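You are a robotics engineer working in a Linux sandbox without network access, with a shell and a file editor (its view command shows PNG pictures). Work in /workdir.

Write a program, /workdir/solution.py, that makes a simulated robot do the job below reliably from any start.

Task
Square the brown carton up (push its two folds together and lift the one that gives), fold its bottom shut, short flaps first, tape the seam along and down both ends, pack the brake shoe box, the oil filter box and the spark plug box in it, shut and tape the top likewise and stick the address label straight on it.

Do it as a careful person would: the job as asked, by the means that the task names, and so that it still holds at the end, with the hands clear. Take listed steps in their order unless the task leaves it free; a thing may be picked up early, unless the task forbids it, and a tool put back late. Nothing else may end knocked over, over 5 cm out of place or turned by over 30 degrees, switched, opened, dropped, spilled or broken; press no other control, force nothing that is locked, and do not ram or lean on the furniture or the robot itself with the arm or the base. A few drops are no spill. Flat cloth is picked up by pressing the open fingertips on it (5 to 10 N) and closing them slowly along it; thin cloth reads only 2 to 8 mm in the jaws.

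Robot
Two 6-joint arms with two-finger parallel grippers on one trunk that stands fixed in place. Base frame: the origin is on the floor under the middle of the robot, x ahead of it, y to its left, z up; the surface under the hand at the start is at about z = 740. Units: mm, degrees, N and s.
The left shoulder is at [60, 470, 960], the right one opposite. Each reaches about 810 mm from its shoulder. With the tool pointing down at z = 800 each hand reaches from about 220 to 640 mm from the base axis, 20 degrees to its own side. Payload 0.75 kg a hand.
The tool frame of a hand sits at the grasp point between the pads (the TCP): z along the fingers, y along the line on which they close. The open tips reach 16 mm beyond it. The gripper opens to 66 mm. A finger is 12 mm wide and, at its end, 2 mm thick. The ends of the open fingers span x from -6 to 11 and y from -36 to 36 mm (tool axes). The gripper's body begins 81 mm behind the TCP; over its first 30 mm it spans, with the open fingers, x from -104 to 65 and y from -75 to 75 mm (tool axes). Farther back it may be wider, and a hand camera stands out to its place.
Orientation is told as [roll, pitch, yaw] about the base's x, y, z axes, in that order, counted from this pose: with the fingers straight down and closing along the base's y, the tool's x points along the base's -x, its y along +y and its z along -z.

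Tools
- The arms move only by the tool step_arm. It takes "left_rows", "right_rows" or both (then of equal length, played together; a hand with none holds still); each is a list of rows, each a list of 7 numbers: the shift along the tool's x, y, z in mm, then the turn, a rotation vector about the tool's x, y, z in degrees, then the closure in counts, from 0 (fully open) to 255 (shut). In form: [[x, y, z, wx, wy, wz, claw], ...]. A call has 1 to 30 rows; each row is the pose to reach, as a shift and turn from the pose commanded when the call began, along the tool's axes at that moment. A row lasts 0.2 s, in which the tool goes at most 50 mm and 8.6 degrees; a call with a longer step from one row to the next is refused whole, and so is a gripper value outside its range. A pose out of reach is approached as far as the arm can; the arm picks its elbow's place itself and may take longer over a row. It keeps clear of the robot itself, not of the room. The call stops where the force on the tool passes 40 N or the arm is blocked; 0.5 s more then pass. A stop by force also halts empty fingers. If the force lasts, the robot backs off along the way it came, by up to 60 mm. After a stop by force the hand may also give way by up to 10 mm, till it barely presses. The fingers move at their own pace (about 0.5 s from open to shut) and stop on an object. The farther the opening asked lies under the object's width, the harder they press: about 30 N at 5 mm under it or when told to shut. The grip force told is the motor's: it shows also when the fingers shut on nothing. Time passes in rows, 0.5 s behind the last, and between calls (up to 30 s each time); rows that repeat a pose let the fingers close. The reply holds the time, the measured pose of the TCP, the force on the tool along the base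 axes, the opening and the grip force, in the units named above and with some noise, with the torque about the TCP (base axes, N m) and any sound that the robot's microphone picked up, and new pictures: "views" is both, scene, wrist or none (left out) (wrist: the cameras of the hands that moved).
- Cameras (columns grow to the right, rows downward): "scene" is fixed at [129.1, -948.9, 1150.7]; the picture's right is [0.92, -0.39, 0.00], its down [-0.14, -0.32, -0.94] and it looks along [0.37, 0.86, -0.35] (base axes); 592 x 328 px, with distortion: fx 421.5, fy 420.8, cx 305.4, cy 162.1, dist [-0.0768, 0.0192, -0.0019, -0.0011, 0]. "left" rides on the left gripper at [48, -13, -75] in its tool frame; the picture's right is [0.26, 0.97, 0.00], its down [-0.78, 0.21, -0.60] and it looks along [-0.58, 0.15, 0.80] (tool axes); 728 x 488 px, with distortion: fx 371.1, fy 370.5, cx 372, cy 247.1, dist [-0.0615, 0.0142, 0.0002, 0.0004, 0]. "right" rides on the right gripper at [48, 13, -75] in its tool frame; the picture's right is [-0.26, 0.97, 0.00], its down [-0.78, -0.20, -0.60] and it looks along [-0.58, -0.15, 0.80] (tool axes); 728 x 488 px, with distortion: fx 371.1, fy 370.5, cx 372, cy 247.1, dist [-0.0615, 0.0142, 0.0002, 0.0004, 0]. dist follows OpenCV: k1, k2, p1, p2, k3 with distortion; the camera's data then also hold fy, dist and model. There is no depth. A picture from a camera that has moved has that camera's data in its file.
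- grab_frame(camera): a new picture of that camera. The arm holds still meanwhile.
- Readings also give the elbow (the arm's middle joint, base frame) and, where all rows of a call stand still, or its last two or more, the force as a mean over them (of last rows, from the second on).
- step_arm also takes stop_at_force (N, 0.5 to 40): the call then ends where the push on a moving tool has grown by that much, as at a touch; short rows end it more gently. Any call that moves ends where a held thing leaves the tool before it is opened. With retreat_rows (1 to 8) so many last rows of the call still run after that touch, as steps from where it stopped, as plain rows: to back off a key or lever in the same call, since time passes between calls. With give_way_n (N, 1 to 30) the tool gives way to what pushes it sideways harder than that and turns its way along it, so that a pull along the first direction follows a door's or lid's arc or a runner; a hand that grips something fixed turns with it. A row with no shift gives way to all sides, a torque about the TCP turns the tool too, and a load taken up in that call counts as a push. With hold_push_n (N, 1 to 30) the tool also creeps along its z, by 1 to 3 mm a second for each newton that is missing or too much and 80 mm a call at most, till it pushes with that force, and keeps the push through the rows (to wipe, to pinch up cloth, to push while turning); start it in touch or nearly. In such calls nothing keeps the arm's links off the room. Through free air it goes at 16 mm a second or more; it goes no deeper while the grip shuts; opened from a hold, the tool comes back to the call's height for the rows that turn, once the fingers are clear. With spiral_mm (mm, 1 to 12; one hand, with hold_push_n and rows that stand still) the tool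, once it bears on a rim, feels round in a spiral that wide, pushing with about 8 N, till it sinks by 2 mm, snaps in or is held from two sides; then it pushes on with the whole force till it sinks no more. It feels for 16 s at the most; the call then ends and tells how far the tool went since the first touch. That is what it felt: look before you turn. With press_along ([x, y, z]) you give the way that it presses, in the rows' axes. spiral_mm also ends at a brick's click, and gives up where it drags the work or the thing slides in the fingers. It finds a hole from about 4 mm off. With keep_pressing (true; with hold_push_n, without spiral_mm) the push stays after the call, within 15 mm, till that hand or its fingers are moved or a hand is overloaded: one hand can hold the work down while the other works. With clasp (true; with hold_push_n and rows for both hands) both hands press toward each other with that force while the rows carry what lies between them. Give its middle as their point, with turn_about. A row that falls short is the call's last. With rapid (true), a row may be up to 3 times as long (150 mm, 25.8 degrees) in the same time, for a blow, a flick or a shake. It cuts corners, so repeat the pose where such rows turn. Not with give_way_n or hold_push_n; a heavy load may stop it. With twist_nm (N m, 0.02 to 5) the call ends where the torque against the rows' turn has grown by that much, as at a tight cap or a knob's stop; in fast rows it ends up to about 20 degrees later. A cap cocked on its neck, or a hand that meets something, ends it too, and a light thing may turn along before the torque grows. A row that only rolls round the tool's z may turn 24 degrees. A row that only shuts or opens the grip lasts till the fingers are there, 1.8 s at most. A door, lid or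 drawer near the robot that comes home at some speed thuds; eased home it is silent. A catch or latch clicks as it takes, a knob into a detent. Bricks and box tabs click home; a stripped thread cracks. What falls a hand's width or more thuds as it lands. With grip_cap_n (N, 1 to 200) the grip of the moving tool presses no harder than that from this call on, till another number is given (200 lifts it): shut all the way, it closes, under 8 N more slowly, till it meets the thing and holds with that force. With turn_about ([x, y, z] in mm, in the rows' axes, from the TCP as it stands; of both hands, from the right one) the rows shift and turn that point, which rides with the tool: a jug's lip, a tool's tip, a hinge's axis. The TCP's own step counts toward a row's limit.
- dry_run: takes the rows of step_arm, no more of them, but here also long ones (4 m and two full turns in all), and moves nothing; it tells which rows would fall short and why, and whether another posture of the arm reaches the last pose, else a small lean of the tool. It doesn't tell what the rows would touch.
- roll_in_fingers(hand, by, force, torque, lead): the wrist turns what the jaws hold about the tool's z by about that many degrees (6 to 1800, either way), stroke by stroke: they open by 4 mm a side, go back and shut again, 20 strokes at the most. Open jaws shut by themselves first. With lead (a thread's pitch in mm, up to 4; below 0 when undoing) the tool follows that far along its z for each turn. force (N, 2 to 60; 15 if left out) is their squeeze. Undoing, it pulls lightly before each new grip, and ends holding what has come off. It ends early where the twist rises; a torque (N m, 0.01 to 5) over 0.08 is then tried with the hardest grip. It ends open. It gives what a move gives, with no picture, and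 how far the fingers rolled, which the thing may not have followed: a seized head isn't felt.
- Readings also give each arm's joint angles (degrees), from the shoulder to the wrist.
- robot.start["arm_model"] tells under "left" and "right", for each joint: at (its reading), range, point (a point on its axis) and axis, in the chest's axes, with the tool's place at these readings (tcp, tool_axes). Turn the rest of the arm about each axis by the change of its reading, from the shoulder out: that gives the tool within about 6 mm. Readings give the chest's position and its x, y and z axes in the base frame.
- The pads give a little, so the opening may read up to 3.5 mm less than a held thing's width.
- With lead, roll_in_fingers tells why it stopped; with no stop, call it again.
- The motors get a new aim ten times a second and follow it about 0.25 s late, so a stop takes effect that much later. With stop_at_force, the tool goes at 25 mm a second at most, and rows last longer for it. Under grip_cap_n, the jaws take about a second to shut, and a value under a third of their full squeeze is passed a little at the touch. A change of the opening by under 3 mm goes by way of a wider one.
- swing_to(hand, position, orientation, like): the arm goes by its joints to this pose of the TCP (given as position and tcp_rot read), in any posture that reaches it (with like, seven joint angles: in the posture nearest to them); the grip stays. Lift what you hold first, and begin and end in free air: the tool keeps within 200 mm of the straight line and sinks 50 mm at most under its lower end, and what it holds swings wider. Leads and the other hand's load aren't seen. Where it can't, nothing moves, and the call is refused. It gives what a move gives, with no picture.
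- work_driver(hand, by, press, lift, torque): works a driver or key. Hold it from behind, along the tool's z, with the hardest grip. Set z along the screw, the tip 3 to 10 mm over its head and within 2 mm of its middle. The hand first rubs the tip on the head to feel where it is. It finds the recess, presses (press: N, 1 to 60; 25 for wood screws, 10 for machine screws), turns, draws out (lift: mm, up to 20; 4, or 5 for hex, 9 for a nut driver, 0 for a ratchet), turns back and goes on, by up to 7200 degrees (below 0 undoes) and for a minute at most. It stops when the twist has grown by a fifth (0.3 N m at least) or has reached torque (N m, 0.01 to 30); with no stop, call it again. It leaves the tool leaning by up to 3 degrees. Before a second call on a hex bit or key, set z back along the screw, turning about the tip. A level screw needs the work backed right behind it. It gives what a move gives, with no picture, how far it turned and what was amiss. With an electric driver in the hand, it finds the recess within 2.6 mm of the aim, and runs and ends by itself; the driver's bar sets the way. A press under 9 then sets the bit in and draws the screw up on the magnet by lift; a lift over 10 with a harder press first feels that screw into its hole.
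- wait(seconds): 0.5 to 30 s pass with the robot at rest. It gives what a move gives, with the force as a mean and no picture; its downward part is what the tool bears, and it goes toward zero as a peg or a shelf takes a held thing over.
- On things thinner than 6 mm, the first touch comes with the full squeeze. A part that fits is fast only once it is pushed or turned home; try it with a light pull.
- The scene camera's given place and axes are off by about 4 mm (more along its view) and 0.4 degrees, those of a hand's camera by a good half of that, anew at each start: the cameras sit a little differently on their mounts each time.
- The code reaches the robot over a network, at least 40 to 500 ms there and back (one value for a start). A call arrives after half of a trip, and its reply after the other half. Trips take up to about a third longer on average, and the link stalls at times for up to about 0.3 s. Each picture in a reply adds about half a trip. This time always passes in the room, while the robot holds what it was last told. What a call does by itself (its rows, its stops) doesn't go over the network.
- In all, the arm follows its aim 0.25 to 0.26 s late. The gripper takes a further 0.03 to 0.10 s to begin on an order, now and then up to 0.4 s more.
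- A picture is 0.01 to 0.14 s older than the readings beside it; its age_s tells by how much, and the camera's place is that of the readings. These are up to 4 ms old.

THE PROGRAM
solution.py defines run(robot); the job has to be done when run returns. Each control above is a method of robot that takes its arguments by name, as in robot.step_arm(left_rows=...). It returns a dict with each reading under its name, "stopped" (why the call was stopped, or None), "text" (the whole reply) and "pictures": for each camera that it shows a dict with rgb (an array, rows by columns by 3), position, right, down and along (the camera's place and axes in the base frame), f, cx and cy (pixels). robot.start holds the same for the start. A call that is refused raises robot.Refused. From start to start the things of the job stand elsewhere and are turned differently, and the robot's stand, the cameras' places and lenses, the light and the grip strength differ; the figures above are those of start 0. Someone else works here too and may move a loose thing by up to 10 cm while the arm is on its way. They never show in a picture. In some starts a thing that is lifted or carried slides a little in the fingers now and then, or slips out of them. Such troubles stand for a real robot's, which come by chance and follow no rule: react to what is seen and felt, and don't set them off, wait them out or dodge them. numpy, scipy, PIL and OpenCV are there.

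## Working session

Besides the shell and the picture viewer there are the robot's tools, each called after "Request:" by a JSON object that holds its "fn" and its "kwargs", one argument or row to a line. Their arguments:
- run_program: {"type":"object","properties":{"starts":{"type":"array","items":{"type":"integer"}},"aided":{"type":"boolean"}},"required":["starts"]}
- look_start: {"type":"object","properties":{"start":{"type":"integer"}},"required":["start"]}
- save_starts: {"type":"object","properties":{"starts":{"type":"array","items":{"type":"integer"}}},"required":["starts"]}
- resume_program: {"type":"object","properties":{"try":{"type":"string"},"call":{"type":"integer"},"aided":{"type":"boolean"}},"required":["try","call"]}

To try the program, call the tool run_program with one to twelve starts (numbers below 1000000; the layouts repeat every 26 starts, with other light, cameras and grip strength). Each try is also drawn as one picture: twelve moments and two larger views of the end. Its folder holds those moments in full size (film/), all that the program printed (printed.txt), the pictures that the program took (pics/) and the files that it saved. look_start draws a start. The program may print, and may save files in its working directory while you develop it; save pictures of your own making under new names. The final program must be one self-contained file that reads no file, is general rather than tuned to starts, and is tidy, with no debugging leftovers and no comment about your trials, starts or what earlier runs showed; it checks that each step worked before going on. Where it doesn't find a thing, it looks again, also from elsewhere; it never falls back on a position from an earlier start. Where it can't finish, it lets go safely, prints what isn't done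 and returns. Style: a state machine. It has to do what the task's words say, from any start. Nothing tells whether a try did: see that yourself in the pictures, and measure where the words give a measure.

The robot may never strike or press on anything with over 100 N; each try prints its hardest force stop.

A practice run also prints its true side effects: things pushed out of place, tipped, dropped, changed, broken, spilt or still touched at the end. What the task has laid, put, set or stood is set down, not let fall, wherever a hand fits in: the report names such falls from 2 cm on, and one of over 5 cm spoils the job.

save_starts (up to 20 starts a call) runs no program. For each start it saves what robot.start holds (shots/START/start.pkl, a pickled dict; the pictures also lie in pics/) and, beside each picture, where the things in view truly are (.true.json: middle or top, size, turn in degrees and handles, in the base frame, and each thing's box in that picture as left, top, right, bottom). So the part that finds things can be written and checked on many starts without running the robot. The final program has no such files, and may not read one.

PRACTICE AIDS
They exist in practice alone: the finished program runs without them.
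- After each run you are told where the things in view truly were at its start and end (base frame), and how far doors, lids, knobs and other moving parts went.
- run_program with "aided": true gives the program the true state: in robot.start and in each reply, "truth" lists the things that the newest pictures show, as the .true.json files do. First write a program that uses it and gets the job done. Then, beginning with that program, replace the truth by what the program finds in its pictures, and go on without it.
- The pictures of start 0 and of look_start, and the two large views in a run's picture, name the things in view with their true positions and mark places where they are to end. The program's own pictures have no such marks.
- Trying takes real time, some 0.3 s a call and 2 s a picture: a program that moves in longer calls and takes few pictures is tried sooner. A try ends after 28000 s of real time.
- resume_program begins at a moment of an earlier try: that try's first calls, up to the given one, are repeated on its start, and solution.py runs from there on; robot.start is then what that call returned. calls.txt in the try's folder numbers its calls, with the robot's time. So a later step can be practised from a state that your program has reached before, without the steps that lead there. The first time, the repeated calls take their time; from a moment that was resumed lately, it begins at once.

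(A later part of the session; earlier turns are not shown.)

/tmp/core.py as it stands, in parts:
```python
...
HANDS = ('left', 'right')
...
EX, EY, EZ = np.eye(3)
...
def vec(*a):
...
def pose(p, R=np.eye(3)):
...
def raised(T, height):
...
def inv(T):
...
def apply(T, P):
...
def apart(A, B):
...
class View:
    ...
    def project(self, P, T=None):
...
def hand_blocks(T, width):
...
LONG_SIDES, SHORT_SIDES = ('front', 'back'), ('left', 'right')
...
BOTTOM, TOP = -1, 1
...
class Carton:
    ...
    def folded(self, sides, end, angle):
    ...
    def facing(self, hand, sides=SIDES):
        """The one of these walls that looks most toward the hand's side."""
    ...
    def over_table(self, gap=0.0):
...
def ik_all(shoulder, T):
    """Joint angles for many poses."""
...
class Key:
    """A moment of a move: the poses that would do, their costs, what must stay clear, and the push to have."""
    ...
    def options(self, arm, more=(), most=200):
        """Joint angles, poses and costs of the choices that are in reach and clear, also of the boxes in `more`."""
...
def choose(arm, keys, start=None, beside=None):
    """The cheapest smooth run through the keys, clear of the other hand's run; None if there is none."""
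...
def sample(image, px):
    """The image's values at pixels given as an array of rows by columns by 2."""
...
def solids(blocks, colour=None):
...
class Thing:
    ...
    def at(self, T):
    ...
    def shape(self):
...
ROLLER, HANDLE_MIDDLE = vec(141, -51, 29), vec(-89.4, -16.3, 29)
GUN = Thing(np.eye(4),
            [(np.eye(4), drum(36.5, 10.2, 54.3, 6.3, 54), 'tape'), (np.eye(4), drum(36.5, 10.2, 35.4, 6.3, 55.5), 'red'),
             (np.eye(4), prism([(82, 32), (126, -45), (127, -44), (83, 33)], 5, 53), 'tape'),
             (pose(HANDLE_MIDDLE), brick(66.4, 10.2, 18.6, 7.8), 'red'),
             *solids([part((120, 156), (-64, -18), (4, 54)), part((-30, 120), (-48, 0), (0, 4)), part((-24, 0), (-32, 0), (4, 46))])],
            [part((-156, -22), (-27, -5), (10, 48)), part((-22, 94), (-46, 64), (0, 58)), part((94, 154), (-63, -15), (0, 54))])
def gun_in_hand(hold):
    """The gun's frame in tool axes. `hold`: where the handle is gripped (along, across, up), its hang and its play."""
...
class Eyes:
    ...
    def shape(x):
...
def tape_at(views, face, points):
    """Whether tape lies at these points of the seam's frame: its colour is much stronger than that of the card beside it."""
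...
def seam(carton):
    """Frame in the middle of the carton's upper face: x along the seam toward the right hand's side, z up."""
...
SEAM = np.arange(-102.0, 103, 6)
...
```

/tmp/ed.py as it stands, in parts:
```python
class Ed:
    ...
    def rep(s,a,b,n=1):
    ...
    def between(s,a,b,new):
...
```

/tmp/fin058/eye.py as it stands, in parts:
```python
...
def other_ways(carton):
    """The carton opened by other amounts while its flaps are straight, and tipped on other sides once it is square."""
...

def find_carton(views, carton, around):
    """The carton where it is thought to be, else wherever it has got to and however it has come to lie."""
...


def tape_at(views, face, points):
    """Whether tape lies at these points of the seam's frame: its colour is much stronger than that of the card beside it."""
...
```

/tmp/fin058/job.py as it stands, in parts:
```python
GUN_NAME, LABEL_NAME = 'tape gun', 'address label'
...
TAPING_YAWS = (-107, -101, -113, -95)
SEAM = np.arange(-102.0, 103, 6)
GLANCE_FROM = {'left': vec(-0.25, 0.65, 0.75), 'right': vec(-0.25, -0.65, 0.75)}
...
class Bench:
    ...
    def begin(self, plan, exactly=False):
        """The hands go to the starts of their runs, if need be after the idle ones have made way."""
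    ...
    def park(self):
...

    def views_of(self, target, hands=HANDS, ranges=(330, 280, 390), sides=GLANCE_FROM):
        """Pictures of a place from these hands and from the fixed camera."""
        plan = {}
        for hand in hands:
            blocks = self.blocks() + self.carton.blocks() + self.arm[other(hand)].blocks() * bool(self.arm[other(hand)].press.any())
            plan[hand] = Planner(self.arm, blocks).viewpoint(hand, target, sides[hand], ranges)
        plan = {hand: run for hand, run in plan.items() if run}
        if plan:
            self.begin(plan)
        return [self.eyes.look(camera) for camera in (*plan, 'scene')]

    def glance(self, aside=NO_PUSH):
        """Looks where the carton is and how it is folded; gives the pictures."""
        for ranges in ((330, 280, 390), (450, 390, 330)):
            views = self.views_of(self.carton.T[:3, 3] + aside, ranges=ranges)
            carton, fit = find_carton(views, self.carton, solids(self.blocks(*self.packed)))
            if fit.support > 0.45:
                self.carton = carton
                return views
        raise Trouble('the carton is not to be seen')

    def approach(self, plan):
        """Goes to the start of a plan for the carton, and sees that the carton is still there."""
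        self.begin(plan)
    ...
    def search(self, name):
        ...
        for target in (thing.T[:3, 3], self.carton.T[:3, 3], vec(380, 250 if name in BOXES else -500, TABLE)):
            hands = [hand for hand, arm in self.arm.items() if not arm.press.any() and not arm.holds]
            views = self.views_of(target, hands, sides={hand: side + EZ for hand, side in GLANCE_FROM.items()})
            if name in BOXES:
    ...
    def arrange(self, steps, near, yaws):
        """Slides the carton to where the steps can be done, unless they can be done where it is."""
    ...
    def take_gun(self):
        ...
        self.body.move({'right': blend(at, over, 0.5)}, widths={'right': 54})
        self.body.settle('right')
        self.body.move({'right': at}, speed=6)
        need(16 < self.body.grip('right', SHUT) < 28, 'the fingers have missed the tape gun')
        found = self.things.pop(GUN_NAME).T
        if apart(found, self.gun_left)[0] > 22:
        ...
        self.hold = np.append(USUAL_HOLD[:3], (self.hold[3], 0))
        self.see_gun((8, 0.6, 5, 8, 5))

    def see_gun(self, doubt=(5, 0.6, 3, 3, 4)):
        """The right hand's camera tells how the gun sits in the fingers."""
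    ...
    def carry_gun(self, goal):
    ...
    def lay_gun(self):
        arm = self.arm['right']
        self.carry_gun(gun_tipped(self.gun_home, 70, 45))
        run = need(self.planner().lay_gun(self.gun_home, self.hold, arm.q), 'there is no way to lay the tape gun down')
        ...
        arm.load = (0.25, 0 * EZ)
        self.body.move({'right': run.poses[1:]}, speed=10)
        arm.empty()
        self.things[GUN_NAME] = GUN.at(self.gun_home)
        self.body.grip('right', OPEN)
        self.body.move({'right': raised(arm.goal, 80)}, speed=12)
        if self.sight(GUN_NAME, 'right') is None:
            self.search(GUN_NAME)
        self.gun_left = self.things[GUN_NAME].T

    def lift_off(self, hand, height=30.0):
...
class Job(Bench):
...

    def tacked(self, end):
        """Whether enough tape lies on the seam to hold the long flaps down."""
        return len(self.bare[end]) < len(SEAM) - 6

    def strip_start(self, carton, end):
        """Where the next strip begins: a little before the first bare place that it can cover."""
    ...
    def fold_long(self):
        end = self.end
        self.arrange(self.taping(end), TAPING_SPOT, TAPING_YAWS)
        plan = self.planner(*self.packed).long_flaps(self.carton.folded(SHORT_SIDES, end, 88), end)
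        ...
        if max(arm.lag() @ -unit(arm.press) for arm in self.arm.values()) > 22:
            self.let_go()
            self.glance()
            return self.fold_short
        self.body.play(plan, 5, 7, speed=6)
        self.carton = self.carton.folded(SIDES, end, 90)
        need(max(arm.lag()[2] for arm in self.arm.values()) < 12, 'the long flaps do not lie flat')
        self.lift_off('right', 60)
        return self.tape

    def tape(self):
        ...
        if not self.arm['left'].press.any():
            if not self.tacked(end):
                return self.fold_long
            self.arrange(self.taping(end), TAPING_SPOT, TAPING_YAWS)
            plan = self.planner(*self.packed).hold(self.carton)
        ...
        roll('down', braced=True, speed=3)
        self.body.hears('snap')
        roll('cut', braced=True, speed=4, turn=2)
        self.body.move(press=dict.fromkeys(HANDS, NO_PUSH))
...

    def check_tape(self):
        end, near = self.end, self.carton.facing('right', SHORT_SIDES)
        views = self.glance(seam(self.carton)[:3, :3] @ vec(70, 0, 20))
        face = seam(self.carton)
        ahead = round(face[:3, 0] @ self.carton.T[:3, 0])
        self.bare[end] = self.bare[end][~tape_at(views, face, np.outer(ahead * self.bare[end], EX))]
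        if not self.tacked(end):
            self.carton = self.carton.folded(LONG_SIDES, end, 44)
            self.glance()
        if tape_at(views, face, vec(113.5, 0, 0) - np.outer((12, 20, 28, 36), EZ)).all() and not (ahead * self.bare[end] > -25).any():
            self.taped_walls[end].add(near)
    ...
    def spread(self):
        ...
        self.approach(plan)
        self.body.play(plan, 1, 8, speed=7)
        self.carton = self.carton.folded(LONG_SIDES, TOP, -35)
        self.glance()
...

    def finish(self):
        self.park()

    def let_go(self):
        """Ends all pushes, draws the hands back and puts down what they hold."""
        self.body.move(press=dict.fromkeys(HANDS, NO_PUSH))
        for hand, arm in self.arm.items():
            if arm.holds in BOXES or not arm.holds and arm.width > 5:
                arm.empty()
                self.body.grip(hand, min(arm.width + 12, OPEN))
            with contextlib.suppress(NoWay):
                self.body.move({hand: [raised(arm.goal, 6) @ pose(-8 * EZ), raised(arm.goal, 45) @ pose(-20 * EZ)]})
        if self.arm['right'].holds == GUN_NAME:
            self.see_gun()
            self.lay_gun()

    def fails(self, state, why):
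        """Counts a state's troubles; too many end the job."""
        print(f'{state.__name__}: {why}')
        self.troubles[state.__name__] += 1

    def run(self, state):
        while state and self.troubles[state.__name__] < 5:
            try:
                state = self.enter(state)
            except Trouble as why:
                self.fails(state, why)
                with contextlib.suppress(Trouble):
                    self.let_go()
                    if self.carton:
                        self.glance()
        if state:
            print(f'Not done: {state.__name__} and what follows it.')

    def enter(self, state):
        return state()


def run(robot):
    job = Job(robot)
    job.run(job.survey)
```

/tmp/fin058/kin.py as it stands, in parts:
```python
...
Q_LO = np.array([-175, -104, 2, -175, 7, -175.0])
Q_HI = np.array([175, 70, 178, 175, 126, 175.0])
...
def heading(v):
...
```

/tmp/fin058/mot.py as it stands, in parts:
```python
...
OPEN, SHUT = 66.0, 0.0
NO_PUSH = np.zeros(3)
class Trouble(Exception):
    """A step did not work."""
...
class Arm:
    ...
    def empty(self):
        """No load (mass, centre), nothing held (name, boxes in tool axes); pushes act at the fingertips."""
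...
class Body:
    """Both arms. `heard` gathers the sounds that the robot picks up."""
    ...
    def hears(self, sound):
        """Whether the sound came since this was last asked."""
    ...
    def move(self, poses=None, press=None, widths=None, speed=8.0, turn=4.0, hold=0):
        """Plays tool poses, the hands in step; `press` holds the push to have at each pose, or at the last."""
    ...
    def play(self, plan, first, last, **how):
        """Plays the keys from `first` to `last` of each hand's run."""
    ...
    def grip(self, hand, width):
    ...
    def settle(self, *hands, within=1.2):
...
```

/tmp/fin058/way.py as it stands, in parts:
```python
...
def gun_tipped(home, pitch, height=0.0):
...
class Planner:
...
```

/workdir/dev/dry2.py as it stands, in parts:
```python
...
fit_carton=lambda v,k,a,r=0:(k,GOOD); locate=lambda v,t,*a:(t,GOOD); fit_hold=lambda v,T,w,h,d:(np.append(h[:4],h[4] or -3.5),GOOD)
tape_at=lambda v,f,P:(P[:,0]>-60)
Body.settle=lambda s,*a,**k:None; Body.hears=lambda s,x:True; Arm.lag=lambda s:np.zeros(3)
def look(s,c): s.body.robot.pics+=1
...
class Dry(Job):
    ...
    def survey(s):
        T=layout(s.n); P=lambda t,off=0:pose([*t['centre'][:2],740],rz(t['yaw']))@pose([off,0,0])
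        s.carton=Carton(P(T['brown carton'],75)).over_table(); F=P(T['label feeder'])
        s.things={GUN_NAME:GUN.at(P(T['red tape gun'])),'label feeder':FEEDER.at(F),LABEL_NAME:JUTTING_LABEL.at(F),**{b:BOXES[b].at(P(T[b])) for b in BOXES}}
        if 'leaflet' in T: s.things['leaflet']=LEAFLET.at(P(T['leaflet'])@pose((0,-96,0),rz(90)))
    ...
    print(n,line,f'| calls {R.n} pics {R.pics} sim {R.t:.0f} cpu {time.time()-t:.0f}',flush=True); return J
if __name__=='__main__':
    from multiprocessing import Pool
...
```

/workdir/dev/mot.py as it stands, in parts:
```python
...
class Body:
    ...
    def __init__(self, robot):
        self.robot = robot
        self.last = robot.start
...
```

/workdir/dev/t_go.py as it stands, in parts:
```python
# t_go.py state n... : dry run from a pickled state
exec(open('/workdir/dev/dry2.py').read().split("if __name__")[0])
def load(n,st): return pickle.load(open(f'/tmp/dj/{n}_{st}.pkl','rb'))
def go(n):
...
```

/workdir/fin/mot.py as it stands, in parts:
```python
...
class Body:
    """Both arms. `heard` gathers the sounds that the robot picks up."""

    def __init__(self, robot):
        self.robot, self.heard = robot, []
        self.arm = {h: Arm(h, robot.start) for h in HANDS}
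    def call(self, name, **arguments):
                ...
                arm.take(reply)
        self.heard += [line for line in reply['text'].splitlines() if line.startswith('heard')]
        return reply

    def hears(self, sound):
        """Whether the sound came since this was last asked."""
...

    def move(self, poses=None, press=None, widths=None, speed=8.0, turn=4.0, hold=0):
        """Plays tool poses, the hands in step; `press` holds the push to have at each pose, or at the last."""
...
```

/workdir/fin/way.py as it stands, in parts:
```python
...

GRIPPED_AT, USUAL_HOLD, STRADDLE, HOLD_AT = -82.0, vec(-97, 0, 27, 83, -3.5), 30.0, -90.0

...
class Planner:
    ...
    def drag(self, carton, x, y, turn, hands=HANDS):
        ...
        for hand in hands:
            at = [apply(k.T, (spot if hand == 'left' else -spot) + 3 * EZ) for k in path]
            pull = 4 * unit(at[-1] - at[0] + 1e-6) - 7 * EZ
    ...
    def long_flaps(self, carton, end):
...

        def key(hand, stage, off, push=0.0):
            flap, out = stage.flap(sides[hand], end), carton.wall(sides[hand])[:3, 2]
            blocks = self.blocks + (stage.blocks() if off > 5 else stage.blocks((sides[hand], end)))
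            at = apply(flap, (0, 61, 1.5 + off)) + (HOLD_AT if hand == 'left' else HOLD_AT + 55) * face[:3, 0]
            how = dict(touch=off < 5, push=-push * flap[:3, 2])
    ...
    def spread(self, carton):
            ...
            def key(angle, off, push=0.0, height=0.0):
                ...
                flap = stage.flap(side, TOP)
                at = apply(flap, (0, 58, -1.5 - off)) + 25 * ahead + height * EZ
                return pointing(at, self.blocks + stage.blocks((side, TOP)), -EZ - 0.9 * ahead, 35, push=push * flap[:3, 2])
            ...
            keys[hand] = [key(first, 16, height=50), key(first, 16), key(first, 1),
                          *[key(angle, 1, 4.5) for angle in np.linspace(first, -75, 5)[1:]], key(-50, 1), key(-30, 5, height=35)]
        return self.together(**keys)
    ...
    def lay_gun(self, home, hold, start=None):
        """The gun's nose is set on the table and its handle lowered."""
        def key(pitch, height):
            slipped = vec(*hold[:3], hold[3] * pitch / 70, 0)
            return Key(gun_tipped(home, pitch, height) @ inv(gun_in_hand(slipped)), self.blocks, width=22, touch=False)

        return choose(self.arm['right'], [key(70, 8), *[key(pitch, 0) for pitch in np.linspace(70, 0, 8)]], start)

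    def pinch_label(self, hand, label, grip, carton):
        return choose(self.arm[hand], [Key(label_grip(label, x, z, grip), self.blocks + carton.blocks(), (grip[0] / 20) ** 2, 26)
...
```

```bash
cd /workdir/dev; cat > t_tape.py <<'EOF'
from rl import *
R=Run_(sys.argv[1]); ims=[]
for n in map(int,sys.argv[2:]):
    J=R.ck(n); k=J.carton; face=seam(k); vs=[R.view(m) for m in R.ns if n-3<m<=n]
    pts=np.vstack([np.outer(SEAM,EX),vec(113.5,0,0)-np.outer((12,20,28,36),EZ)])
    print(n,''.join('.#'[int(b)] for b in tape_at(vs,face,pts)),{e:len(b) for e,b in J.bare.items()},J.taped_walls)
    for v in vs:
        px=v.project(apply(face,pts[:,None]+np.outer((-12,12,-45,45),EY)))
        s,on=sample(v.colours.strength,px),sample(v.free*v.colours['card+tape'],px).min(1)>.5
        r=s[:,:2].min(1)/(s[:,2:].max(1)+1e-6)
        print('  ',v.camera[0],' '.join(('%2.0f'%(10*a) if o else ' -') for a,o in zip(r,on)))
        im=v.rgb[...,::-1].copy()
        for p in px.reshape(-1,2): cv2.circle(im,tuple(int(a) for a in np.clip(p,-999,999)),1,(255,0,0),-1)
        c=np.zeros((488,728,3),np.uint8); c[:im.shape[0],:im.shape[1]]=im; ims.append(cv2.resize(c,None,fx=.62,fy=.62,interpolation=cv2.INTER_AREA))
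cv2.imwrite('/workdir/view/a.png',np.vstack([np.hstack(ims[i:i+3]) for i in range(0,len(ims),3)]))
EOF
python3 t_tape.py 058_start11 203 255 333; grep -E "^(16[7-9]|17[0-9]|18[0-8]) " ../runs/058_start11/det.txt | sed 's/<lambda>:[0-9]*>//; s/>call2:[0-9]*//; s/| l at.*w[0-9.]* |/|/' | grep roll | cut -c1-170
```

```text
203 ....##########################.....#### {-1: 9, 1: 35} {-1: set(), 1: set()}
   l  9  9  9  9 10 25 25 25 26 25 24 24 25 25 25 26 25 24 24 25 23 23 23 23 24 23 24 24 23 23 12 10  9 10 10  9 10  9 10
   r  9 10 10 11 21 28 30 29 29 30 31 29 28 30 29 29 29 29 29 29 28 28 30 29 28 29 30 30 28 26 10 10 10 10 10 26 25 25 26
   s 10  9  9 10 13 21 23 23 23 23 22 22 22 22 22 21 21 21 21 20 21 20 20 20 20 20 21 21 21 18 11 10 10 10 10  - 12 12 10
255 .....################################## {-1: 4, 1: 35} {-1: {'right'}, 1: set()}
   l  9  9  9  9 10 23 24 23 24 24 23 23 23 24 23 23 23 23 23 22 23 22 22 22 23 23 23 22 22 23 22 22 22 23 22 23 20  7  4
   r  8  9  9 10 14 26 29 29 30 29 29 30 29 29 28 29 29 30 27 29 28 28 29 28 28 29 28 27 28 28 28 28 29 28 29 26 25 25 24
   s  9  9  9 10 13 20 21 21 22 21 21 21 21 21 20 20 20 20 20 20 20 20 20 20 20 20 20 20 20 20 20 20 21 21 22  - 26 24 23
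333 ####################################### {-1: 0, 1: 35} {-1: {'left', 'right'}, 1: set()}
   l 26 25 25 25 25 25 25 25 25 25 26 24 24 24 23 23 23 23 24 23 22 23 22 23 23 23 23 23 22 23 23 23 22 22 21 21 18  6  4
   r 31 28 30 29 29 29 30 30 29 30 30 29 29 29 28 29 28 28 28 28 29 27 26 28 30 29 28 29 29 28 29 29 28 30 27 24 23 24 24
   s 24 23 23 22 22 22 21 22 22 21 21 21 21 20 20 20 19 20 19 19 19 19 19 19 20 20 20 20 20 20 20 20 21 20 21  - 25 23 21
167 t456 tape:2213>roll:2207>move:663 rows12 heard: rip  | r at[433. -30. 926.] lag[6.9 2.2 8.6] p[ 0.  0. -6.] F[ 1.  0. -4.] w21.8
169 t462 tape:2216>roll:2207>move:663 rows16 heard: rip, rip  | r at[410. -79. 933.] lag[1.  2.5 3.9] p[ 0.  0. -6.] F[5. 2. 2.] w21.8
170 t466 tape:2216>roll:2207>move:663 rows15 heard: rip, rip  | r at[ 391. -136.  932.] lag[ 0.4 -1.2  0.2] p[ 0.  0. -6.] F[6. 1. 1.] w21.8
172 t471 tape:2216>roll:2207>move:663 rows11 heard: rip  | r at[ 379. -175.  931.] lag[ 2.  -1.3 -0.6] p[ 0.  0. -6.] F[ 4.  0. -0.] w21.8
173 t474 tape:2217>roll:2207>move:663 rows11   | r at[ 372. -201.  942.] lag[ 3.5 -2.6  0.8] p[0. 0. 0.] F[ 1.  2. -0.] w21.8
175 t478 tape:2219>roll:2207>move:663 rows10   | r at[ 376. -199.  915.] lag[ 6.5 -4.1  1.4] p[0. 0. 0.] F[ 4. -7. -4.] w22.1
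180 t488 tape:2224>roll:2207>move:663 rows5 heard: snap, rip  | r at[ 379. -188.  923.] lag[ 4.3 -7.7 -5.8] p[2.  5.7 0. ] F[-3. -9. -1.] w23.0
182 t494 tape:2226>roll:2207>move:663 rows16 heard: rip  | r at[ 380. -200.  865.] lag[ 9.7 -8.4 -2.1] p[2.  5.7 0. ] F[ -4. -11.   0.] w23.0
183 t499 tape:2228>roll:2207>move:663 rows20   | r at[ 377. -198.  866.] lag[ 6.2 -6.8 -1.6] p[1.  2.8 0. ] F[-3. -7. -9.] w23.0
184 t504 tape:2228>roll:2207>move:663 rows20 heard: snap  | r at[ 377. -206.  872.] lag[ 8.1 -7.8  5. ] p[1.  2.8 0. ] F[ -8. -11.  -4.] w23.0
186 t511 tape:2230>roll:2207>move:663 rows29   | r at[ 345. -258. 1000.] lag[-1.4  4.4  0.8] p[0. 0. 0.] F[ -6.  -0. -12.] w22.8
```

View /workdir/view/a.png

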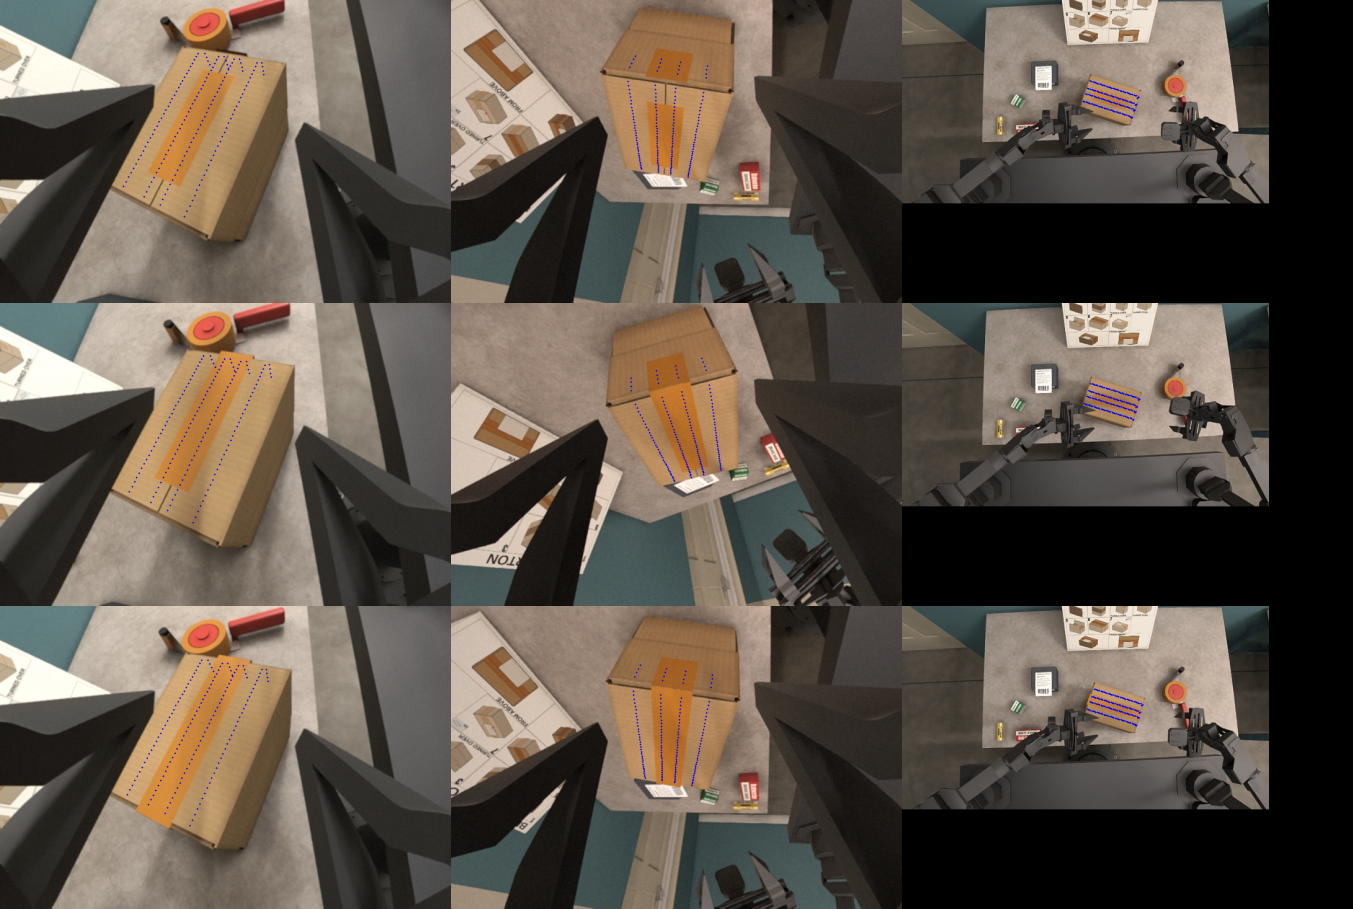

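```bash
cd /workdir; g() { grep -E "roll:" runs/058_start$1/det.txt | awk -v a=$2 -v b=$3 '$1>=a && $1<=b' | sed 's/<lambda>:[0-9]*>//; s/>call2:[0-9]*//; s/| l at.*w[0-9.]* |/|/; s/>roll:[0-9]*>move:663//' | cut -c1-150; }; g 11 220 240; echo; g 11 296 318; echo; g 7 143 163; cd dev; cat > t_tmp.py <<'EOF'
from rl import *
for run,ns in (('058_start11',(166,168,171,174,181,221,223,225,228,235,297,299,301,304,311)),('058_start7',(143,145,148,151,158))):
  R=Run_(run)
  for n in ns:
    m=load(f'{R.d}/v{n:03d}.pk'); T=m['truth']; k=m['carton']; face=seam(k); g=T.get('red tape gun')
    parts={a.replace('brown carton ','').replace(' bottom flap',''):(apply(inv(face),vec(*b['centre'])).round().tolist(),b.get('now')) for a,b in T.items() if 'bottom flap' in a and ('front' in a or 'back' in a)}
    print(n,'roller',apply(inv(face)@m['tool']['right'][0]@gun_in_hand(m['hold']),ROLLER),'gunerr',(face[:3,:3].T@(apply(m['tool']['right'][0]@gun_in_hand(m['hold']),(0,0,29))-g['centre'])) if g else '',parts)
EOF
python3 t_tmp.py
```

```text
222 t589 tape:2213 rows12 heard: rip  | r at[ 409. -127.  925.] lag[3.7 3.1 6.9] p[ 0.  0. -6.] F[-1. -2. -3.] w21.8
224 t593 tape:2216 rows7 heard: rip  | r at[ 400. -137.  933.] lag[-1.1  3.7  0.7] p[ 0.  0. -6.] F[6. 1. 2.] w21.8
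226 t597 tape:2216 rows11 heard: rip  | r at[ 386. -176.  933.] lag[-0.6  3.   1.1] p[ 0.  0. -6.] F[2. 1. 1.] w21.8
227 t600 tape:2217 rows12   | r at[ 382. -197.  950.] lag[2.4 2.1 1.8] p[0. 0. 0.] F[ 0.  2. -2.] w21.8
229 t605 tape:2219 rows11   | r at[ 383. -201.  915.] lag[ 4.1 -1.2  1.5] p[0. 0. 0.] F[ 4. -5. -4.] w21.8
234 t616 tape:2224 rows6 heard: rip  | r at[ 386. -190.  923.] lag[ 1.7 -4.7 -8.3] p[2.1 5.6 0. ] F[-1. -6. -2.] w23.0
236 t621 tape:2226 rows16 heard: rip  | r at[ 386. -203.  862.] lag[ 5.5 -5.8 -5.4] p[2.1 5.6 0. ] F[ -4. -11.   1.] w23.0
237 t626 tape:2228 rows20   | r at[ 383. -202.  864.] lag[ 2.8 -4.9 -3. ] p[1.  2.8 0. ] F[-3. -5. -9.] w23.0
238 t631 tape:2228 rows20 heard: snap  | r at[ 384. -209.  871.] lag[ 5.8 -5.6  4.3] p[1.  2.8 0. ] F[ -9. -10.  -3.] w23.0
240 t639 tape:2230 rows29   | r at[ 355. -261. 1002.] lag[0.3 6.7 2.7] p[0. 0. 0.] F[ -6.   0. -12.] w22.8

298 t799 tape:2213 rows12 heard: rip  | r at[ 395. -144.  924.] lag[2.9 0.8 6.4] p[ 0.  0. -6.] F[ 0. -1. -2.] w21.8
300 t802 tape:2216 rows6   | r at[ 387. -152.  932.] lag[-1.6  1.5  0.2] p[ 0.  0. -6.] F[3. 1. 1.] w21.8
302 t807 tape:2216 rows11 heard: rip, rip  | r at[ 372. -191.  931.] lag[-3.   1.5 -0.8] p[ 0.  0. -6.] F[0. 2. 0.] w21.8
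303 t810 tape:2217 rows11   | r at[ 366. -217.  940.] lag[-0.1 -0.5 -1.3] p[0. 0. 0.] F[ 1.  1. -2.] w21.8
305 t814 tape:2219 rows10   | r at[ 370. -214.  915.] lag[ 3.1 -1.5  1.9] p[0. 0. 0.] F[ 4. -6. -4.] w21.8
310 t825 tape:2224 rows5 heard: rip  | r at[ 372. -205.  923.] lag[-0.5 -5.6 -6.4] p[2.1 5.6 0. ] F[-2. -7. -1.] w23.0
312 t830 tape:2226 rows16 heard: rip  | r at[ 368. -216.  864.] lag[-0.  -6.  -2.9] p[2.1 5.6 0. ] F[-3. -9.  1.] w23.0
313 t835 tape:2228 rows21   | r at[ 370. -216.  864.] lag[ 1.6 -5.5 -2.8] p[1.  2.8 0. ] F[-2. -6. -9.] w23.0
314 t840 tape:2228 rows20 heard: snap  | r at[ 368. -225.  869.] lag[ 2.  -8.2  2.1] p[1.  2.8 0. ] F[-8. -9. -4.] w23.0
316 t848 tape:2230 rows29   | r at[ 341. -278. 1001.] lag[-1.4  2.8  1.6] p[0. 0. 0.] F[ -5.   0. -11.] w22.8

144 t377 tape:2213 rows12 heard: rip  | r at[426. -58. 917.] lag[ 0.4 -0.5  5.7] p[ 0.  0. -6.] F[ 0. -2. -4.] w22.0
146 t382 tape:2216 rows16 heard: rip, rip, rip  | r at[407. -98. 930.] lag[-2.3  1.  -0.6] p[ 0.  0. -6.] F[4. 3. 2.] w22.2
147 t386 tape:2216 rows15   | r at[ 389. -156.  928.] lag[-1.9 -0.6 -3.6] p[ 0.  0. -6.] F[5. 1. 1.] w22.2
149 t389 tape:2216 rows11 heard: snap  | r at[ 375. -194.  928.] lag[-2.3 -0.4 -3.8] p[ 0.  0. -6.] F[ 0.  3. -4.] w22.4
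150 t392 tape:2217 rows12   | r at[ 372. -210.  957.] lag[ 0.5 -0.8 -1.2] p[0. 0. 0.] F[ 1.  1. -0.] w22.2
152 t396 tape:2219 rows10   | r at[ 382. -224.  921.] lag[11.6 -9.2  7.7] p[0. 0. 0.] F[ -2. -12.   5.] w22.0
157 t405 tape:2224 rows4   | r at[ 379. -207.  929.] lag[ 6.5 -1.3  9.8] p[2.  5.7 0. ] F[-3. -9.  5.] w22.6
159 t410 tape:2226 rows16 heard: rip, snap  | r at[ 367. -206.  869.] lag[-3.9  5.3  2. ] p[2.  5.7 0. ] F[-1. -4.  0.] w23.2
160 t415 tape:2228 rows21   | r at[ 369. -211.  869.] lag[-2.   0.3  1.7] p[1.  2.8 0. ] F[-5. -3. -9.] w22.8
161 t420 tape:2228 rows20   | r at[ 370. -217.  871.] lag[1.8 0.4 4.4] p[1.  2.8 0. ] F[-7. -6. -8.] w22.8
163 t427 tape:2230 rows29   | r at[ 346. -282. 1001.] lag[-0.2  0.1  1.7] p[0. 0. 0.] F[ -6.   1. -11.] w22.8
166 roller [-56.6   0.6  50.4] gunerr [-0.1  8.6  2.2] {'front': ([-1.0, -47.0, -2.0], 90.1), 'back': ([9.0, 30.0, -2.0], 90.0)}
168 roller [-59.1   5.8  21.7] gunerr [0.  7.  5.9] {'front': ([-1.0, -47.0, -2.0], 90.2), 'back': ([9.0, 30.0, -2.0], 90.2)}
171 roller [66.   0.8 13.2] gunerr [1.3 6.8 1.5] {'front': ([-1.0, -47.0, -2.0], 90.3), 'back': ([9.0, 30.0, -2.0], 90.3)}
174 roller [138.4   4.2  14.8] gunerr [1.7 5.9 1.2] {'front': ([-1.0, -47.0, -2.0], 90.3), 'back': ([9.0, 30.0, -2.0], 90.3)}
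181 roller [131.2   6.5 -14.5] gunerr [3.  6.3 2.2] {'front': ([-1.0, -38.0, -0.0], 90.2), 'back': ([5.0, 39.0, -0.0], 90.2)}
221 roller [43.8  0.4 45. ] gunerr [0.9 8.1 1.1] {'back': ([1.0, 36.0, -2.0], 90.1), 'front': ([0.0, -42.0, -2.0], 90.2)}
223 roller [39.   2.3 20. ] gunerr [0.4 7.1 4.6] {'back': ([1.0, 36.0, -2.0], 90.1), 'front': ([0.0, -42.0, -2.0], 90.2)}
225 roller [61.9 -2.4 13.7] gunerr [-0.8  6.   0.7] {'back': ([1.0, 36.0, -2.0], 90.2), 'front': ([0.0, -42.0, -2.0], 90.2)}
228 roller [134.1   1.6  15.8] gunerr [-0.5  5.7 -3.7] {'back': ([1.0, 36.0, -2.0], 90.2), 'front': ([0.0, -42.0, -2.0], 90.3)}
235 roller [129.3   3.1 -16.9] gunerr [1.6 6.2 0.4] {'back': ([2.0, 37.0, -0.0], 90.2), 'front': ([2.0, -41.0, -0.0], 90.3)}
297 roller [46.2  1.  43.1] gunerr [0.6 6.5 1.4] {'front': ([1.0, 36.0, -2.0], 90.1), 'back': ([1.0, -41.0, -2.0], 90.1)}
299 roller [43.4  2.4 19.5] gunerr [0.5 5.4 3.9] {'front': ([1.0, 36.0, -2.0], 90.1), 'back': ([1.0, -41.0, -2.0], 90.2)}
301 roller [64.2 -2.  13.2] gunerr [1.7 5.3 2.1] {'front': ([1.0, 36.0, -2.0], 90.1), 'back': ([1.0, -41.0, -2.0], 90.2)}
304 roller [137.5   0.1  12.8] gunerr [1.9 4.6 1. ] {'front': ([1.0, 36.0, -2.0], 90.1), 'back': ([1.0, -41.0, -2.0], 90.2)}
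311 roller [130.8   1.6 -15.2] gunerr [2.  5.  2.6] {'front': ([4.0, 37.0, -0.0], 90.1), 'back': ([4.0, -40.0, -0.0], 90.2)}
143 roller [-55.    2.4  47.3] gunerr [-1.1 10.5  6.8] {'front': ([2.0, -53.0, 1.0], 86.3), 'back': ([20.0, 22.0, -0.0], 87.2)}
145 roller [-54.5   0.7  18.9] gunerr [-1.3  2.6  3.9] {'front': ([2.0, -53.0, -2.0], 89.7), 'back': ([20.0, 22.0, -2.0], 89.8)}
148 roller [66.2 -1.6  9.4] gunerr [-2.4  1.8 -1.2] {'front': ([2.0, -53.0, -2.0], 89.9), 'back': ([20.0, 22.0, -2.0], 90.0)}
151 roller [137.7   0.7  12.9] gunerr [-1.6  2.2 -1.6] {'front': ([2.0, -53.0, -2.0], 89.9), 'back': ([20.0, 22.0, -2.0], 90.0)}
158 roller [123.9   6.6   0.7] gunerr [-1.4  3.5 -3.1] {'front': ([-10.0, -46.0, -2.0], 89.8), 'back': ([7.0, 29.0, -2.0], 90.0)}
```

```bash
cd /workdir/dev
cat > /tmp/e.py <<'EOF'
from ed import Ed
with Ed('way.py') as e:
    e.rep("(spot if hand == 'left' else -spot) + 3 * EZ","(spot if hand == 'left' else -spot) + 6 * EZ")
    e.rep('''        def key(hand, stage, off, push=0.0):
            flap, out''','''        def key(hand, stage, off, push=0.0):
            aside = np.interp(stage.flaps[sides['left'], end], (35, 75), (0, 55)) * (hand == 'right')
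            flap, out''')
    e.rep("(HOLD_AT if hand == 'left' else HOLD_AT + 55) * face[:3, 0]","(HOLD_AT + aside) * face[:3, 0]")
    e.rep("+ 25 * ahead + height * EZ","- 5 * ahead + height * EZ")
    e.rep("*[key(angle, 1, 4.5) for angle in np.linspace(first, -75, 5)[1:]], key(-50, 1), key(-30, 5, height=35)]",
          "*[key(angle, 1, 5) for angle in np.linspace(first, -75, 5)[1:]], key(-45, 1), key(-25, 10), key(-25, 10, height=70)]")
    e.between('''        def key(pitch, height):
            slipped''',"    def pinch_label",'''        def key(pitch, height):
            slipped = vec(*hold[:3], min(hold[3], pitch * max(hold[3] / HANGING, 1.17)), 0)
            return Key(gun_tipped(home, pitch, height) @ inv(gun_in_hand(slipped)), self.blocks, width=22, touch=False)

        return choose(self.arm['right'], [key(HANGING, 10), key(HANGING, 0), *[key(pitch, 0) for pitch in np.linspace(70, 0, 8)]], start)

''')
    e.rep("GRIPPED_AT, USUAL_HOLD, STRADDLE, HOLD_AT = -82.0, vec(-97, 0, 27, 83, -3.5), 30.0, -90.0","GRIPPED_AT, USUAL_HOLD, HANGING, STRADDLE, HOLD_AT = -82.0, vec(-97, 0, 27, 83, -3.5), 84.0, 30.0, -90.0")
with Ed('job.py') as e:
    e.between("    def views_of(","    def approach(",'''    def views_of(self, target, hands=HANDS, ranges=(330, 280, 390), sides=GLANCE_FROM):
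        """Pictures of a place from those of these hands that are free, and from the fixed camera."""
        free, plan = [hand for hand, arm in self.arm.items() if not arm.press.any() and not arm.holds], {}
        blocks = self.blocks() + self.carton.blocks() + [b for hand in HANDS if hand not in free for b in self.arm[hand].blocks()]
        for hand in (hand for hand in hands if hand in free):
            run = Planner(self.arm, blocks).viewpoint(hand, target, sides[hand], ranges)
            with contextlib.suppress(NoWay):
                if run:
                    self.begin({hand: run})
                    plan[hand] = self.eyes.look(hand)
        return [*plan.values(), self.eyes.look('scene')]

    def glance(self, aside=NO_PUSH, guesses=()):
        """Looks where the carton is and how it is folded, perhaps as in one of the guesses; gives the pictures."""
        for ranges in ((330, 280, 390), (450, 390, 330)):
            views = self.views_of(self.carton.T[:3, 3] + aside, ranges=ranges)
            carton, fit = find_carton(views, [self.carton, *guesses], solids(self.blocks(*self.packed)))
            if fit.support > 0.45:
                self.carton = carton
                return views
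        raise Trouble('the carton is not to be seen')

''')
    e.rep('''            hands = [hand for hand, arm in self.arm.items() if not arm.press.any() and not arm.holds]
            views = self.views_of(target, hands, sides=''','''            views = self.views_of(target, sides=''')
    e.rep('''        self.body.settle('right')
        self.see_gun()

''','''        self.body.settle('right')
        self.see_gun((5, 0.6, 3, 7, 4))

''')
    e.rep("self.see_gun((8, 0.6, 5, 8, 5))","self.see_gun((8, 0.6, 5, 10, 5))")
    e.rep("self.carry_gun(gun_tipped(self.gun_home, 70, 45))","self.carry_gun(gun_tipped(self.gun_home, HANGING, 45))")
    e.rep('''        self.body.move({'right': run.poses[1:]}, speed=10)
        arm.empty()
''','''        self.body.move({'right': run.poses[1:]}, speed=10)
        self.leave_gun()

    def leave_gun(self):
        """The right hand comes away from the gun, which lies on the table, and sees where it is."""
        arm = self.arm['right']
        arm.empty()
''')
    e.between("    def tacked(","    def strip_start",'''    def tacked(self, end):
        """Whether the long flaps stay down."""
        return min(self.carton.flaps[side, end] for side in LONG_SIDES) > 80

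''')
    e.rep('''            self.let_go()
            self.glance()
            return self.fold_short
''','''            self.fails(self.fold_long, 'a short flap stands in the way')
            self.let_go()
            self.glance()
            return self.fold_short
''')
    e.rep('''        self.lift_off('right', 60)
        return self.tape''','''        self.lift_off('right', 60)
        self.glance()
        return self.tape''')
    e.rep('''            if not self.tacked(end):
                return self.fold_long
            self.arrange(self.taping''','''            self.arrange(self.taping''')
    e.rep("        self.body.hears('snap')\n","")
    e.between("    def check_tape(","        if tape_at(views, face, vec(113.5",'''    def check_tape(self):
        end, near = self.end, self.carton.facing('right', SHORT_SIDES)
        self.carton, *guesses = (self.carton.folded(LONG_SIDES, end, angle) for angle in (44, 90, 10))
        views = self.glance(seam(self.carton)[:3, :3] @ vec(70, 0, 20), guesses)
        if not self.tacked(end):
            return self.fold_long
        face = seam(self.carton)
        ahead = round(face[:3, 0] @ self.carton.T[:3, 0])
        self.bare[end] = self.bare[end][~tape_at(views, face, np.outer(ahead * self.bare[end], EX))]
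''')
    e.rep("self.body.play(plan, 1, 8, speed=7)\n        self.carton = self.carton.folded(LONG_SIDES, TOP, -35)","self.body.play(plan, 1, 6, speed=6, hold=2)\n        self.body.play(plan, 7, 9)\n        self.carton = self.carton.folded(LONG_SIDES, TOP, -32)")
    e.between("    def finish(","def run(robot)",'''    def finish(self):
        off, turned = apart(self.things[GUN_NAME].T, self.gun_home)
        if off > 35 or turned > 20:
            self.fails(self.finish, 'the tape gun is not at its place')
            self.take_gun()
            self.lay_gun()
            return self.finish
        self.park()

    def let_go(self):
        """Ends all pushes, draws the hands back and puts down what they hold."""
        right = self.arm['right']
        dropped = right.holds == GUN_NAME and right.width < 14
        for arm in self.arm.values():
            if arm.holds != GUN_NAME or dropped:
                arm.empty()
        if dropped:
            self.things[GUN_NAME] = GUN.at(self.gun_home)
        self.body.move(press=dict.fromkeys(HANDS, NO_PUSH))
        for hand, arm in self.arm.items():
            with contextlib.suppress(Trouble):
                if not arm.holds and arm.width > 5:
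                    self.body.grip(hand, min(arm.width + 12, OPEN))
                self.body.move({hand: [raised(arm.goal, 6) @ pose(-8 * EZ), raised(arm.goal, 45) @ pose(-20 * EZ)]})
        if dropped:
            self.leave_gun()
        elif right.holds:
            self.see_gun((8, 0.6, 5, 10, 5))
            self.lay_gun()

    def fails(self, state, why):
        """Counts a state's troubles; too many end the job."""
        print(f'{state.__name__}: {why}')
        self.troubles[state.__name__] += 1

    def recover(self, state):
        """After trouble the hands let go and the carton is looked at; gives the state to go on with."""
        for _ in range(3):
            try:
                self.let_go()
                break
            except Trouble as why:
                print(f'letting go: {why}')
        if state in (self.fold_long, self.tape):
            return self.check_tape
        with contextlib.suppress(Trouble):
            if self.carton:
                self.glance()
        return state

    def run(self, state):
        while state and self.troubles[state.__name__] < PATIENCE:
            try:
                state = self.enter(state)
            except Trouble as why:
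                self.fails(state, why)
                state = self.recover(state)
        if state:
            print(f'Not done: {state.__name__} and what follows it.')

    def enter(self, state):
        return state()


''')
    e.rep("SEAM = np.arange","PATIENCE = 8\nSEAM = np.arange")
with Ed('eye.py') as e:
    e.between("def find_carton(","def tape_at(",'''def find_carton(views, guesses, around):
    """The carton as in one of the guesses, else wherever it has got to and however it has come to lie."""
    def merit(pair):
        return pair[1].support * math.sqrt(pair[1].count)

    best = max((fit_carton(views, guess, around) for guess in guesses), key=merit)
    for way in (*guesses[1:], *other_ways(guesses[0])):
        if best[1].support > 0.66:
            break
        best = max(best, fit_carton(views, way.over_table(), around, 150), key=merit)
    return best


''')
with Ed('mot.py') as e:
    e.between("    def hears(","    def move(","")
    e.rep('''    """Both arms. `heard` gathers the sounds that the robot picks up."""''','''    """Both arms."""''')
    e.rep("self.robot, self.heard = robot, []","self.robot = robot")
    e.rep("        self.heard += [line for line in reply['text'].splitlines() if line.startswith('heard')]\n","")
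with Ed('/workdir/dev/dry2.py') as e:
    e.rep(" Body.hears=lambda s,x:True;","")
    e.rep("tape_at=lambda","find_carton=lambda v,g,a:(g[1] if len(g)>1 else g[0],GOOD)\ntape_at=lambda")
EOF
python3 /tmp/e.py; grep -n "^def camera_shift" -B2 -A20 ../fin/cal.py | head -5; timeout 550 python3 dry2.py 1 13 20 22 2 21 | cut -c1-420
```

```text
6-
7-
8:def camera_shift(hand, views):
9-    """How far a hand's camera sits from its nominal place, judged by where it sees the open fingertips."""
10-    image = np.log(np.max([view.colours.light for view in views], 0) + 0.05)
13  (bl)
   FAIL Trouble('there is no way to bring the spark plug box to its place')om:395>move_box:236>need:13 | calls 15 pics 0 sim 33 cpu 1
1  (bl)(sr)(sl) square[drag 430,-310,-109][drag 430,-310,-109][drag 430,-310,-109][drag 430,-310,-109]
   FAIL Trouble('the arms find no way to do it') square:404>approach:92>begin:55>need:13 | calls 71 pics 16 sim 176 cpu 27
20  (bl)(ol) square[drag 390,-170,-93] stand[to 400,-90,-107] F
   FAIL Trouble('there is no way for the tape gun') tape:555>lay_gun:306>carry_gun:299>need:13 | calls 95 pics 25 sim 299 cpu 28
22  (ol)(sl) square[drag 430,-150,-93] stand[to 440,-70,-107] F
   FAIL Trouble('there is no way for the tape gun') tape:555>lay_gun:306>carry_gun:299>need:13 | calls 96 pics 25 sim 308 cpu 21
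21  (bl)(ol)(sl) square[drag 370,-170,-87] stand[to 380,-130,-107] F
   FAIL Trouble('there is no way for the tape gun') tape:555>lay_gun:306>carry_gun:299>need:13 | calls 105 pics 25 sim 323 cpu 24
2  (sl) square[drag 350,-190,-87] stand[to 346,-115,-87] F turn[slide 400,-110,73] flip[to 330,-170,90]<27s> spread[slide 300,-30,80] pack(bl)<34,5,90> pack
   FAIL Trouble('there is no way to bring the oil filter box to its place') pack:611>move_box:236>need:13 | calls 183 pics 58 sim 631 cpu 88
```

```bash
cd /workdir/dev; cat > t_dbg.py <<'EOF'
# t_dbg.py state n: run from pickled state, show the last choose() calls before the failure
exec(open('/workdir/dev/dry2.py').read().split("if __name__")[0])
def load(n,st): return pickle.load(open(f'/tmp/dj/{n}_{st}.pkl','rb'))
HIST=[]; _choose=choose
def choose(arm,keys,start=None,beside=None):
    r=_choose(arm,keys,start,beside); HIST.append((arm,keys,beside,r)); del HIST[:-400]; return r
def explain(arm,keys,beside,r):
    out=[]
    for i,k in enumerate(keys):
        at=min(i,len(beside.poses)-1) if beside else 0
        q=ik_all(arm.shoulder,k.poses); room=np.minimum(np.minimum(q-arm.offset-Q_LO,Q_HI-q+arm.offset).min(1),q[:,2]-22)
        n=len(k.options(arm,hand_blocks(beside.poses[at],beside.widths[at]) if beside else ())[0])
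        out.append(f'{(room>3.5).sum()}/{n}'+(f'{q[room.argmax()].round()}@{k.poses[room.argmax()][:3,3].round()}' if n==0 else ''))
    return arm.hand[0]+' '+(f'{r.cost:.0f} ' if r else 'None ')+' '.join(out)
def run_until_fail(n,st):
    J=load(n,st); st=getattr(J,st)
    try:
        while st: st=J.enter(st)
    except Exception as e: print(n,repr(e),{a[:5]:(*b.T[:2,3].round().tolist(),round(heading(b.T[:3,0]))) for a,b in J.things.items()},'carton',J.carton.T[:2,3],J.carton.yaw)
    return J
if __name__=='__main__':
    for n in map(int,sys.argv[3:]):
        J=run_until_fail(n,sys.argv[1])
        for h in HIST[-int(sys.argv[2]):]: print('  ',explain(*h)[:300])
EOF
python3 t_dbg.py tape 1 20 21 22; grep -n "^Q_HI" ../fin/kin.py; python3 - <<'EOF'
exec(open('/workdir/dev/dry2.py').read().split("if __name__")[0])
for n in range(26):
    T=layout(n); print(n,*[(k[:9],*np.round(T[k]['centre'][:2]).astype(int).tolist(),round(T[k]['yaw'])) for k in ('brown carton','red tape gun','label feeder') if k in T])
EOF
```

```text
20 Trouble('there is no way for the tape gun') {'label': (643.0, 100.0, -88), 'addre': (643.0, 100.0, -88), 'spark': (492.0, 293.0, -27), 'leafl': (727.0, -75.0, 0), 'brake': (350.0, 330.0, 90), 'oil f': (470.0, 430.0, 120)} carton [400. -90.] -107.0
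   r None 60/60 45/45 33/33 21/21 0/0[ -6.  51.  11.  12. 120.  -4.]@[ 595. -492. 1046.] 0/0[ -3.  56.  11.   7. 115.  -8.]@[ 702. -485. 1033.]
21 Trouble('there is no way for the tape gun') {'label': (593.0, 4.0, -71), 'addre': (593.0, 4.0, -71), 'brake': (370.0, 270.0, 150), 'oil f': (530.0, 290.0, 30), 'spark': (530.0, 170.0, 0)} carton [ 380. -130.] -107.0
   r None 56/56 44/44 40/40 36/36 19/19 0/0[-11.  54.  11.   7. 116.  -5.]@[ 642. -558. 1033.]
22 Trouble('there is no way for the tape gun') {'label': (621.0, 120.0, -90), 'addre': (621.0, 120.0, -90), 'brake': (415.0, 309.0, 2), 'oil f': (550.0, 390.0, 30), 'spark': (390.0, 210.0, 0)} carton [440. -70.] -107.0
   r None 60/60 41/41 31/31 23/23 4/4 0/0[ -6.  55.  11.   7. 116. -14.]@[ 666. -518. 1033.]
18:Q_HI = np.array([175, 70, 178, 175, 126, 175.0])
0 ('brown car', 451, -229, -75) ('red tape ', 441, -646, 34) ('label fee', 555, 13, -81)
1 ('brown car', 496, -253, -109) ('red tape ', 513, -665, 18) ('label fee', 611, -24, -96)
2 ('brown car', 340, -125, -90) ('red tape ', 364, -526, 10) ('label fee', 471, 120, -90)
3 ('brown car', 342, -106, -90) ('label fee', 530, 192, -63)
4 ('brown car', 419, -138, -80)
5 ('brown car', 372, -103, -74) ('red tape ', 470, -484, -7) ('label fee', 507, 189, -81)
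6 ('brown car', 490, -75, -90) ('red tape ', 514, -476, 10) ('label fee', 621, 170, -90)
7 ('brown car', 390, -25, -90) ('red tape ', 414, -426, 10) ('label fee', 521, 220, -90)
8 ('brown car', 439, -42, -67) ('label fee', 639, 157, -105)
9 ('brown car', 490, -125, -90) ('red tape ', 514, -526, 10) ('label fee', 621, 120, -90)
10 ('brown car', 266, -115, -84) ('red tape ', 352, -496, 22) ('label fee', 546, 83, -90)
11 ('brown car', 440, -25, -90) ('red tape ', 464, -426, 10) ('label fee', 571, 220, -90)
12 ('brown car', 348, -25, -57) ('red tape ', 366, -440, -5) ('label fee', 471, 182, -102)
13 ('brown car', 259, -171, -74) ('red tape ', 436, -565, -8) ('label fee', 500, 59, -94)
14 ('brown car', 365, -26, -102) ('label fee', 562, 179, -72)
15 ('brown car', 390, -149, -83) ('label fee', 632, 149, -82)
16 ('brown car', 344, -156, -77) ('red tape ', 416, -479, 22) ('label fee', 556, 112, -75)
17 ('brown car', 417, -198, -105) ('red tape ', 364, -576, 10) ('label fee', 471, 70, -90)
18 ('brown car', 407, -71, -72) ('label fee', 636, 119, -65)
19 ('red tape ', 437, -407, 17) ('label fee', 515, 207, -83)
20 ('brown car', 397, -103, -66) ('red tape ', 550, -485, 7) ('label fee', 643, 100, -88)
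21 ('brown car', 385, -258, 3) ('red tape ', 492, -532, -3) ('label fee', 593, 4, -71)
22 ('brown car', 490, -125, -90) ('red tape ', 514, -526, 10) ('label fee', 621, 120, -90)
23 ('red tape ', 381, -608, -11) ('label fee', 515, 48, -90)
24 ('brown car', 364, -185, -94) ('label fee', 567, 61, -82)
25 ('brown car', 436, -156, -108) ('label fee', 514, 116, -69)
```

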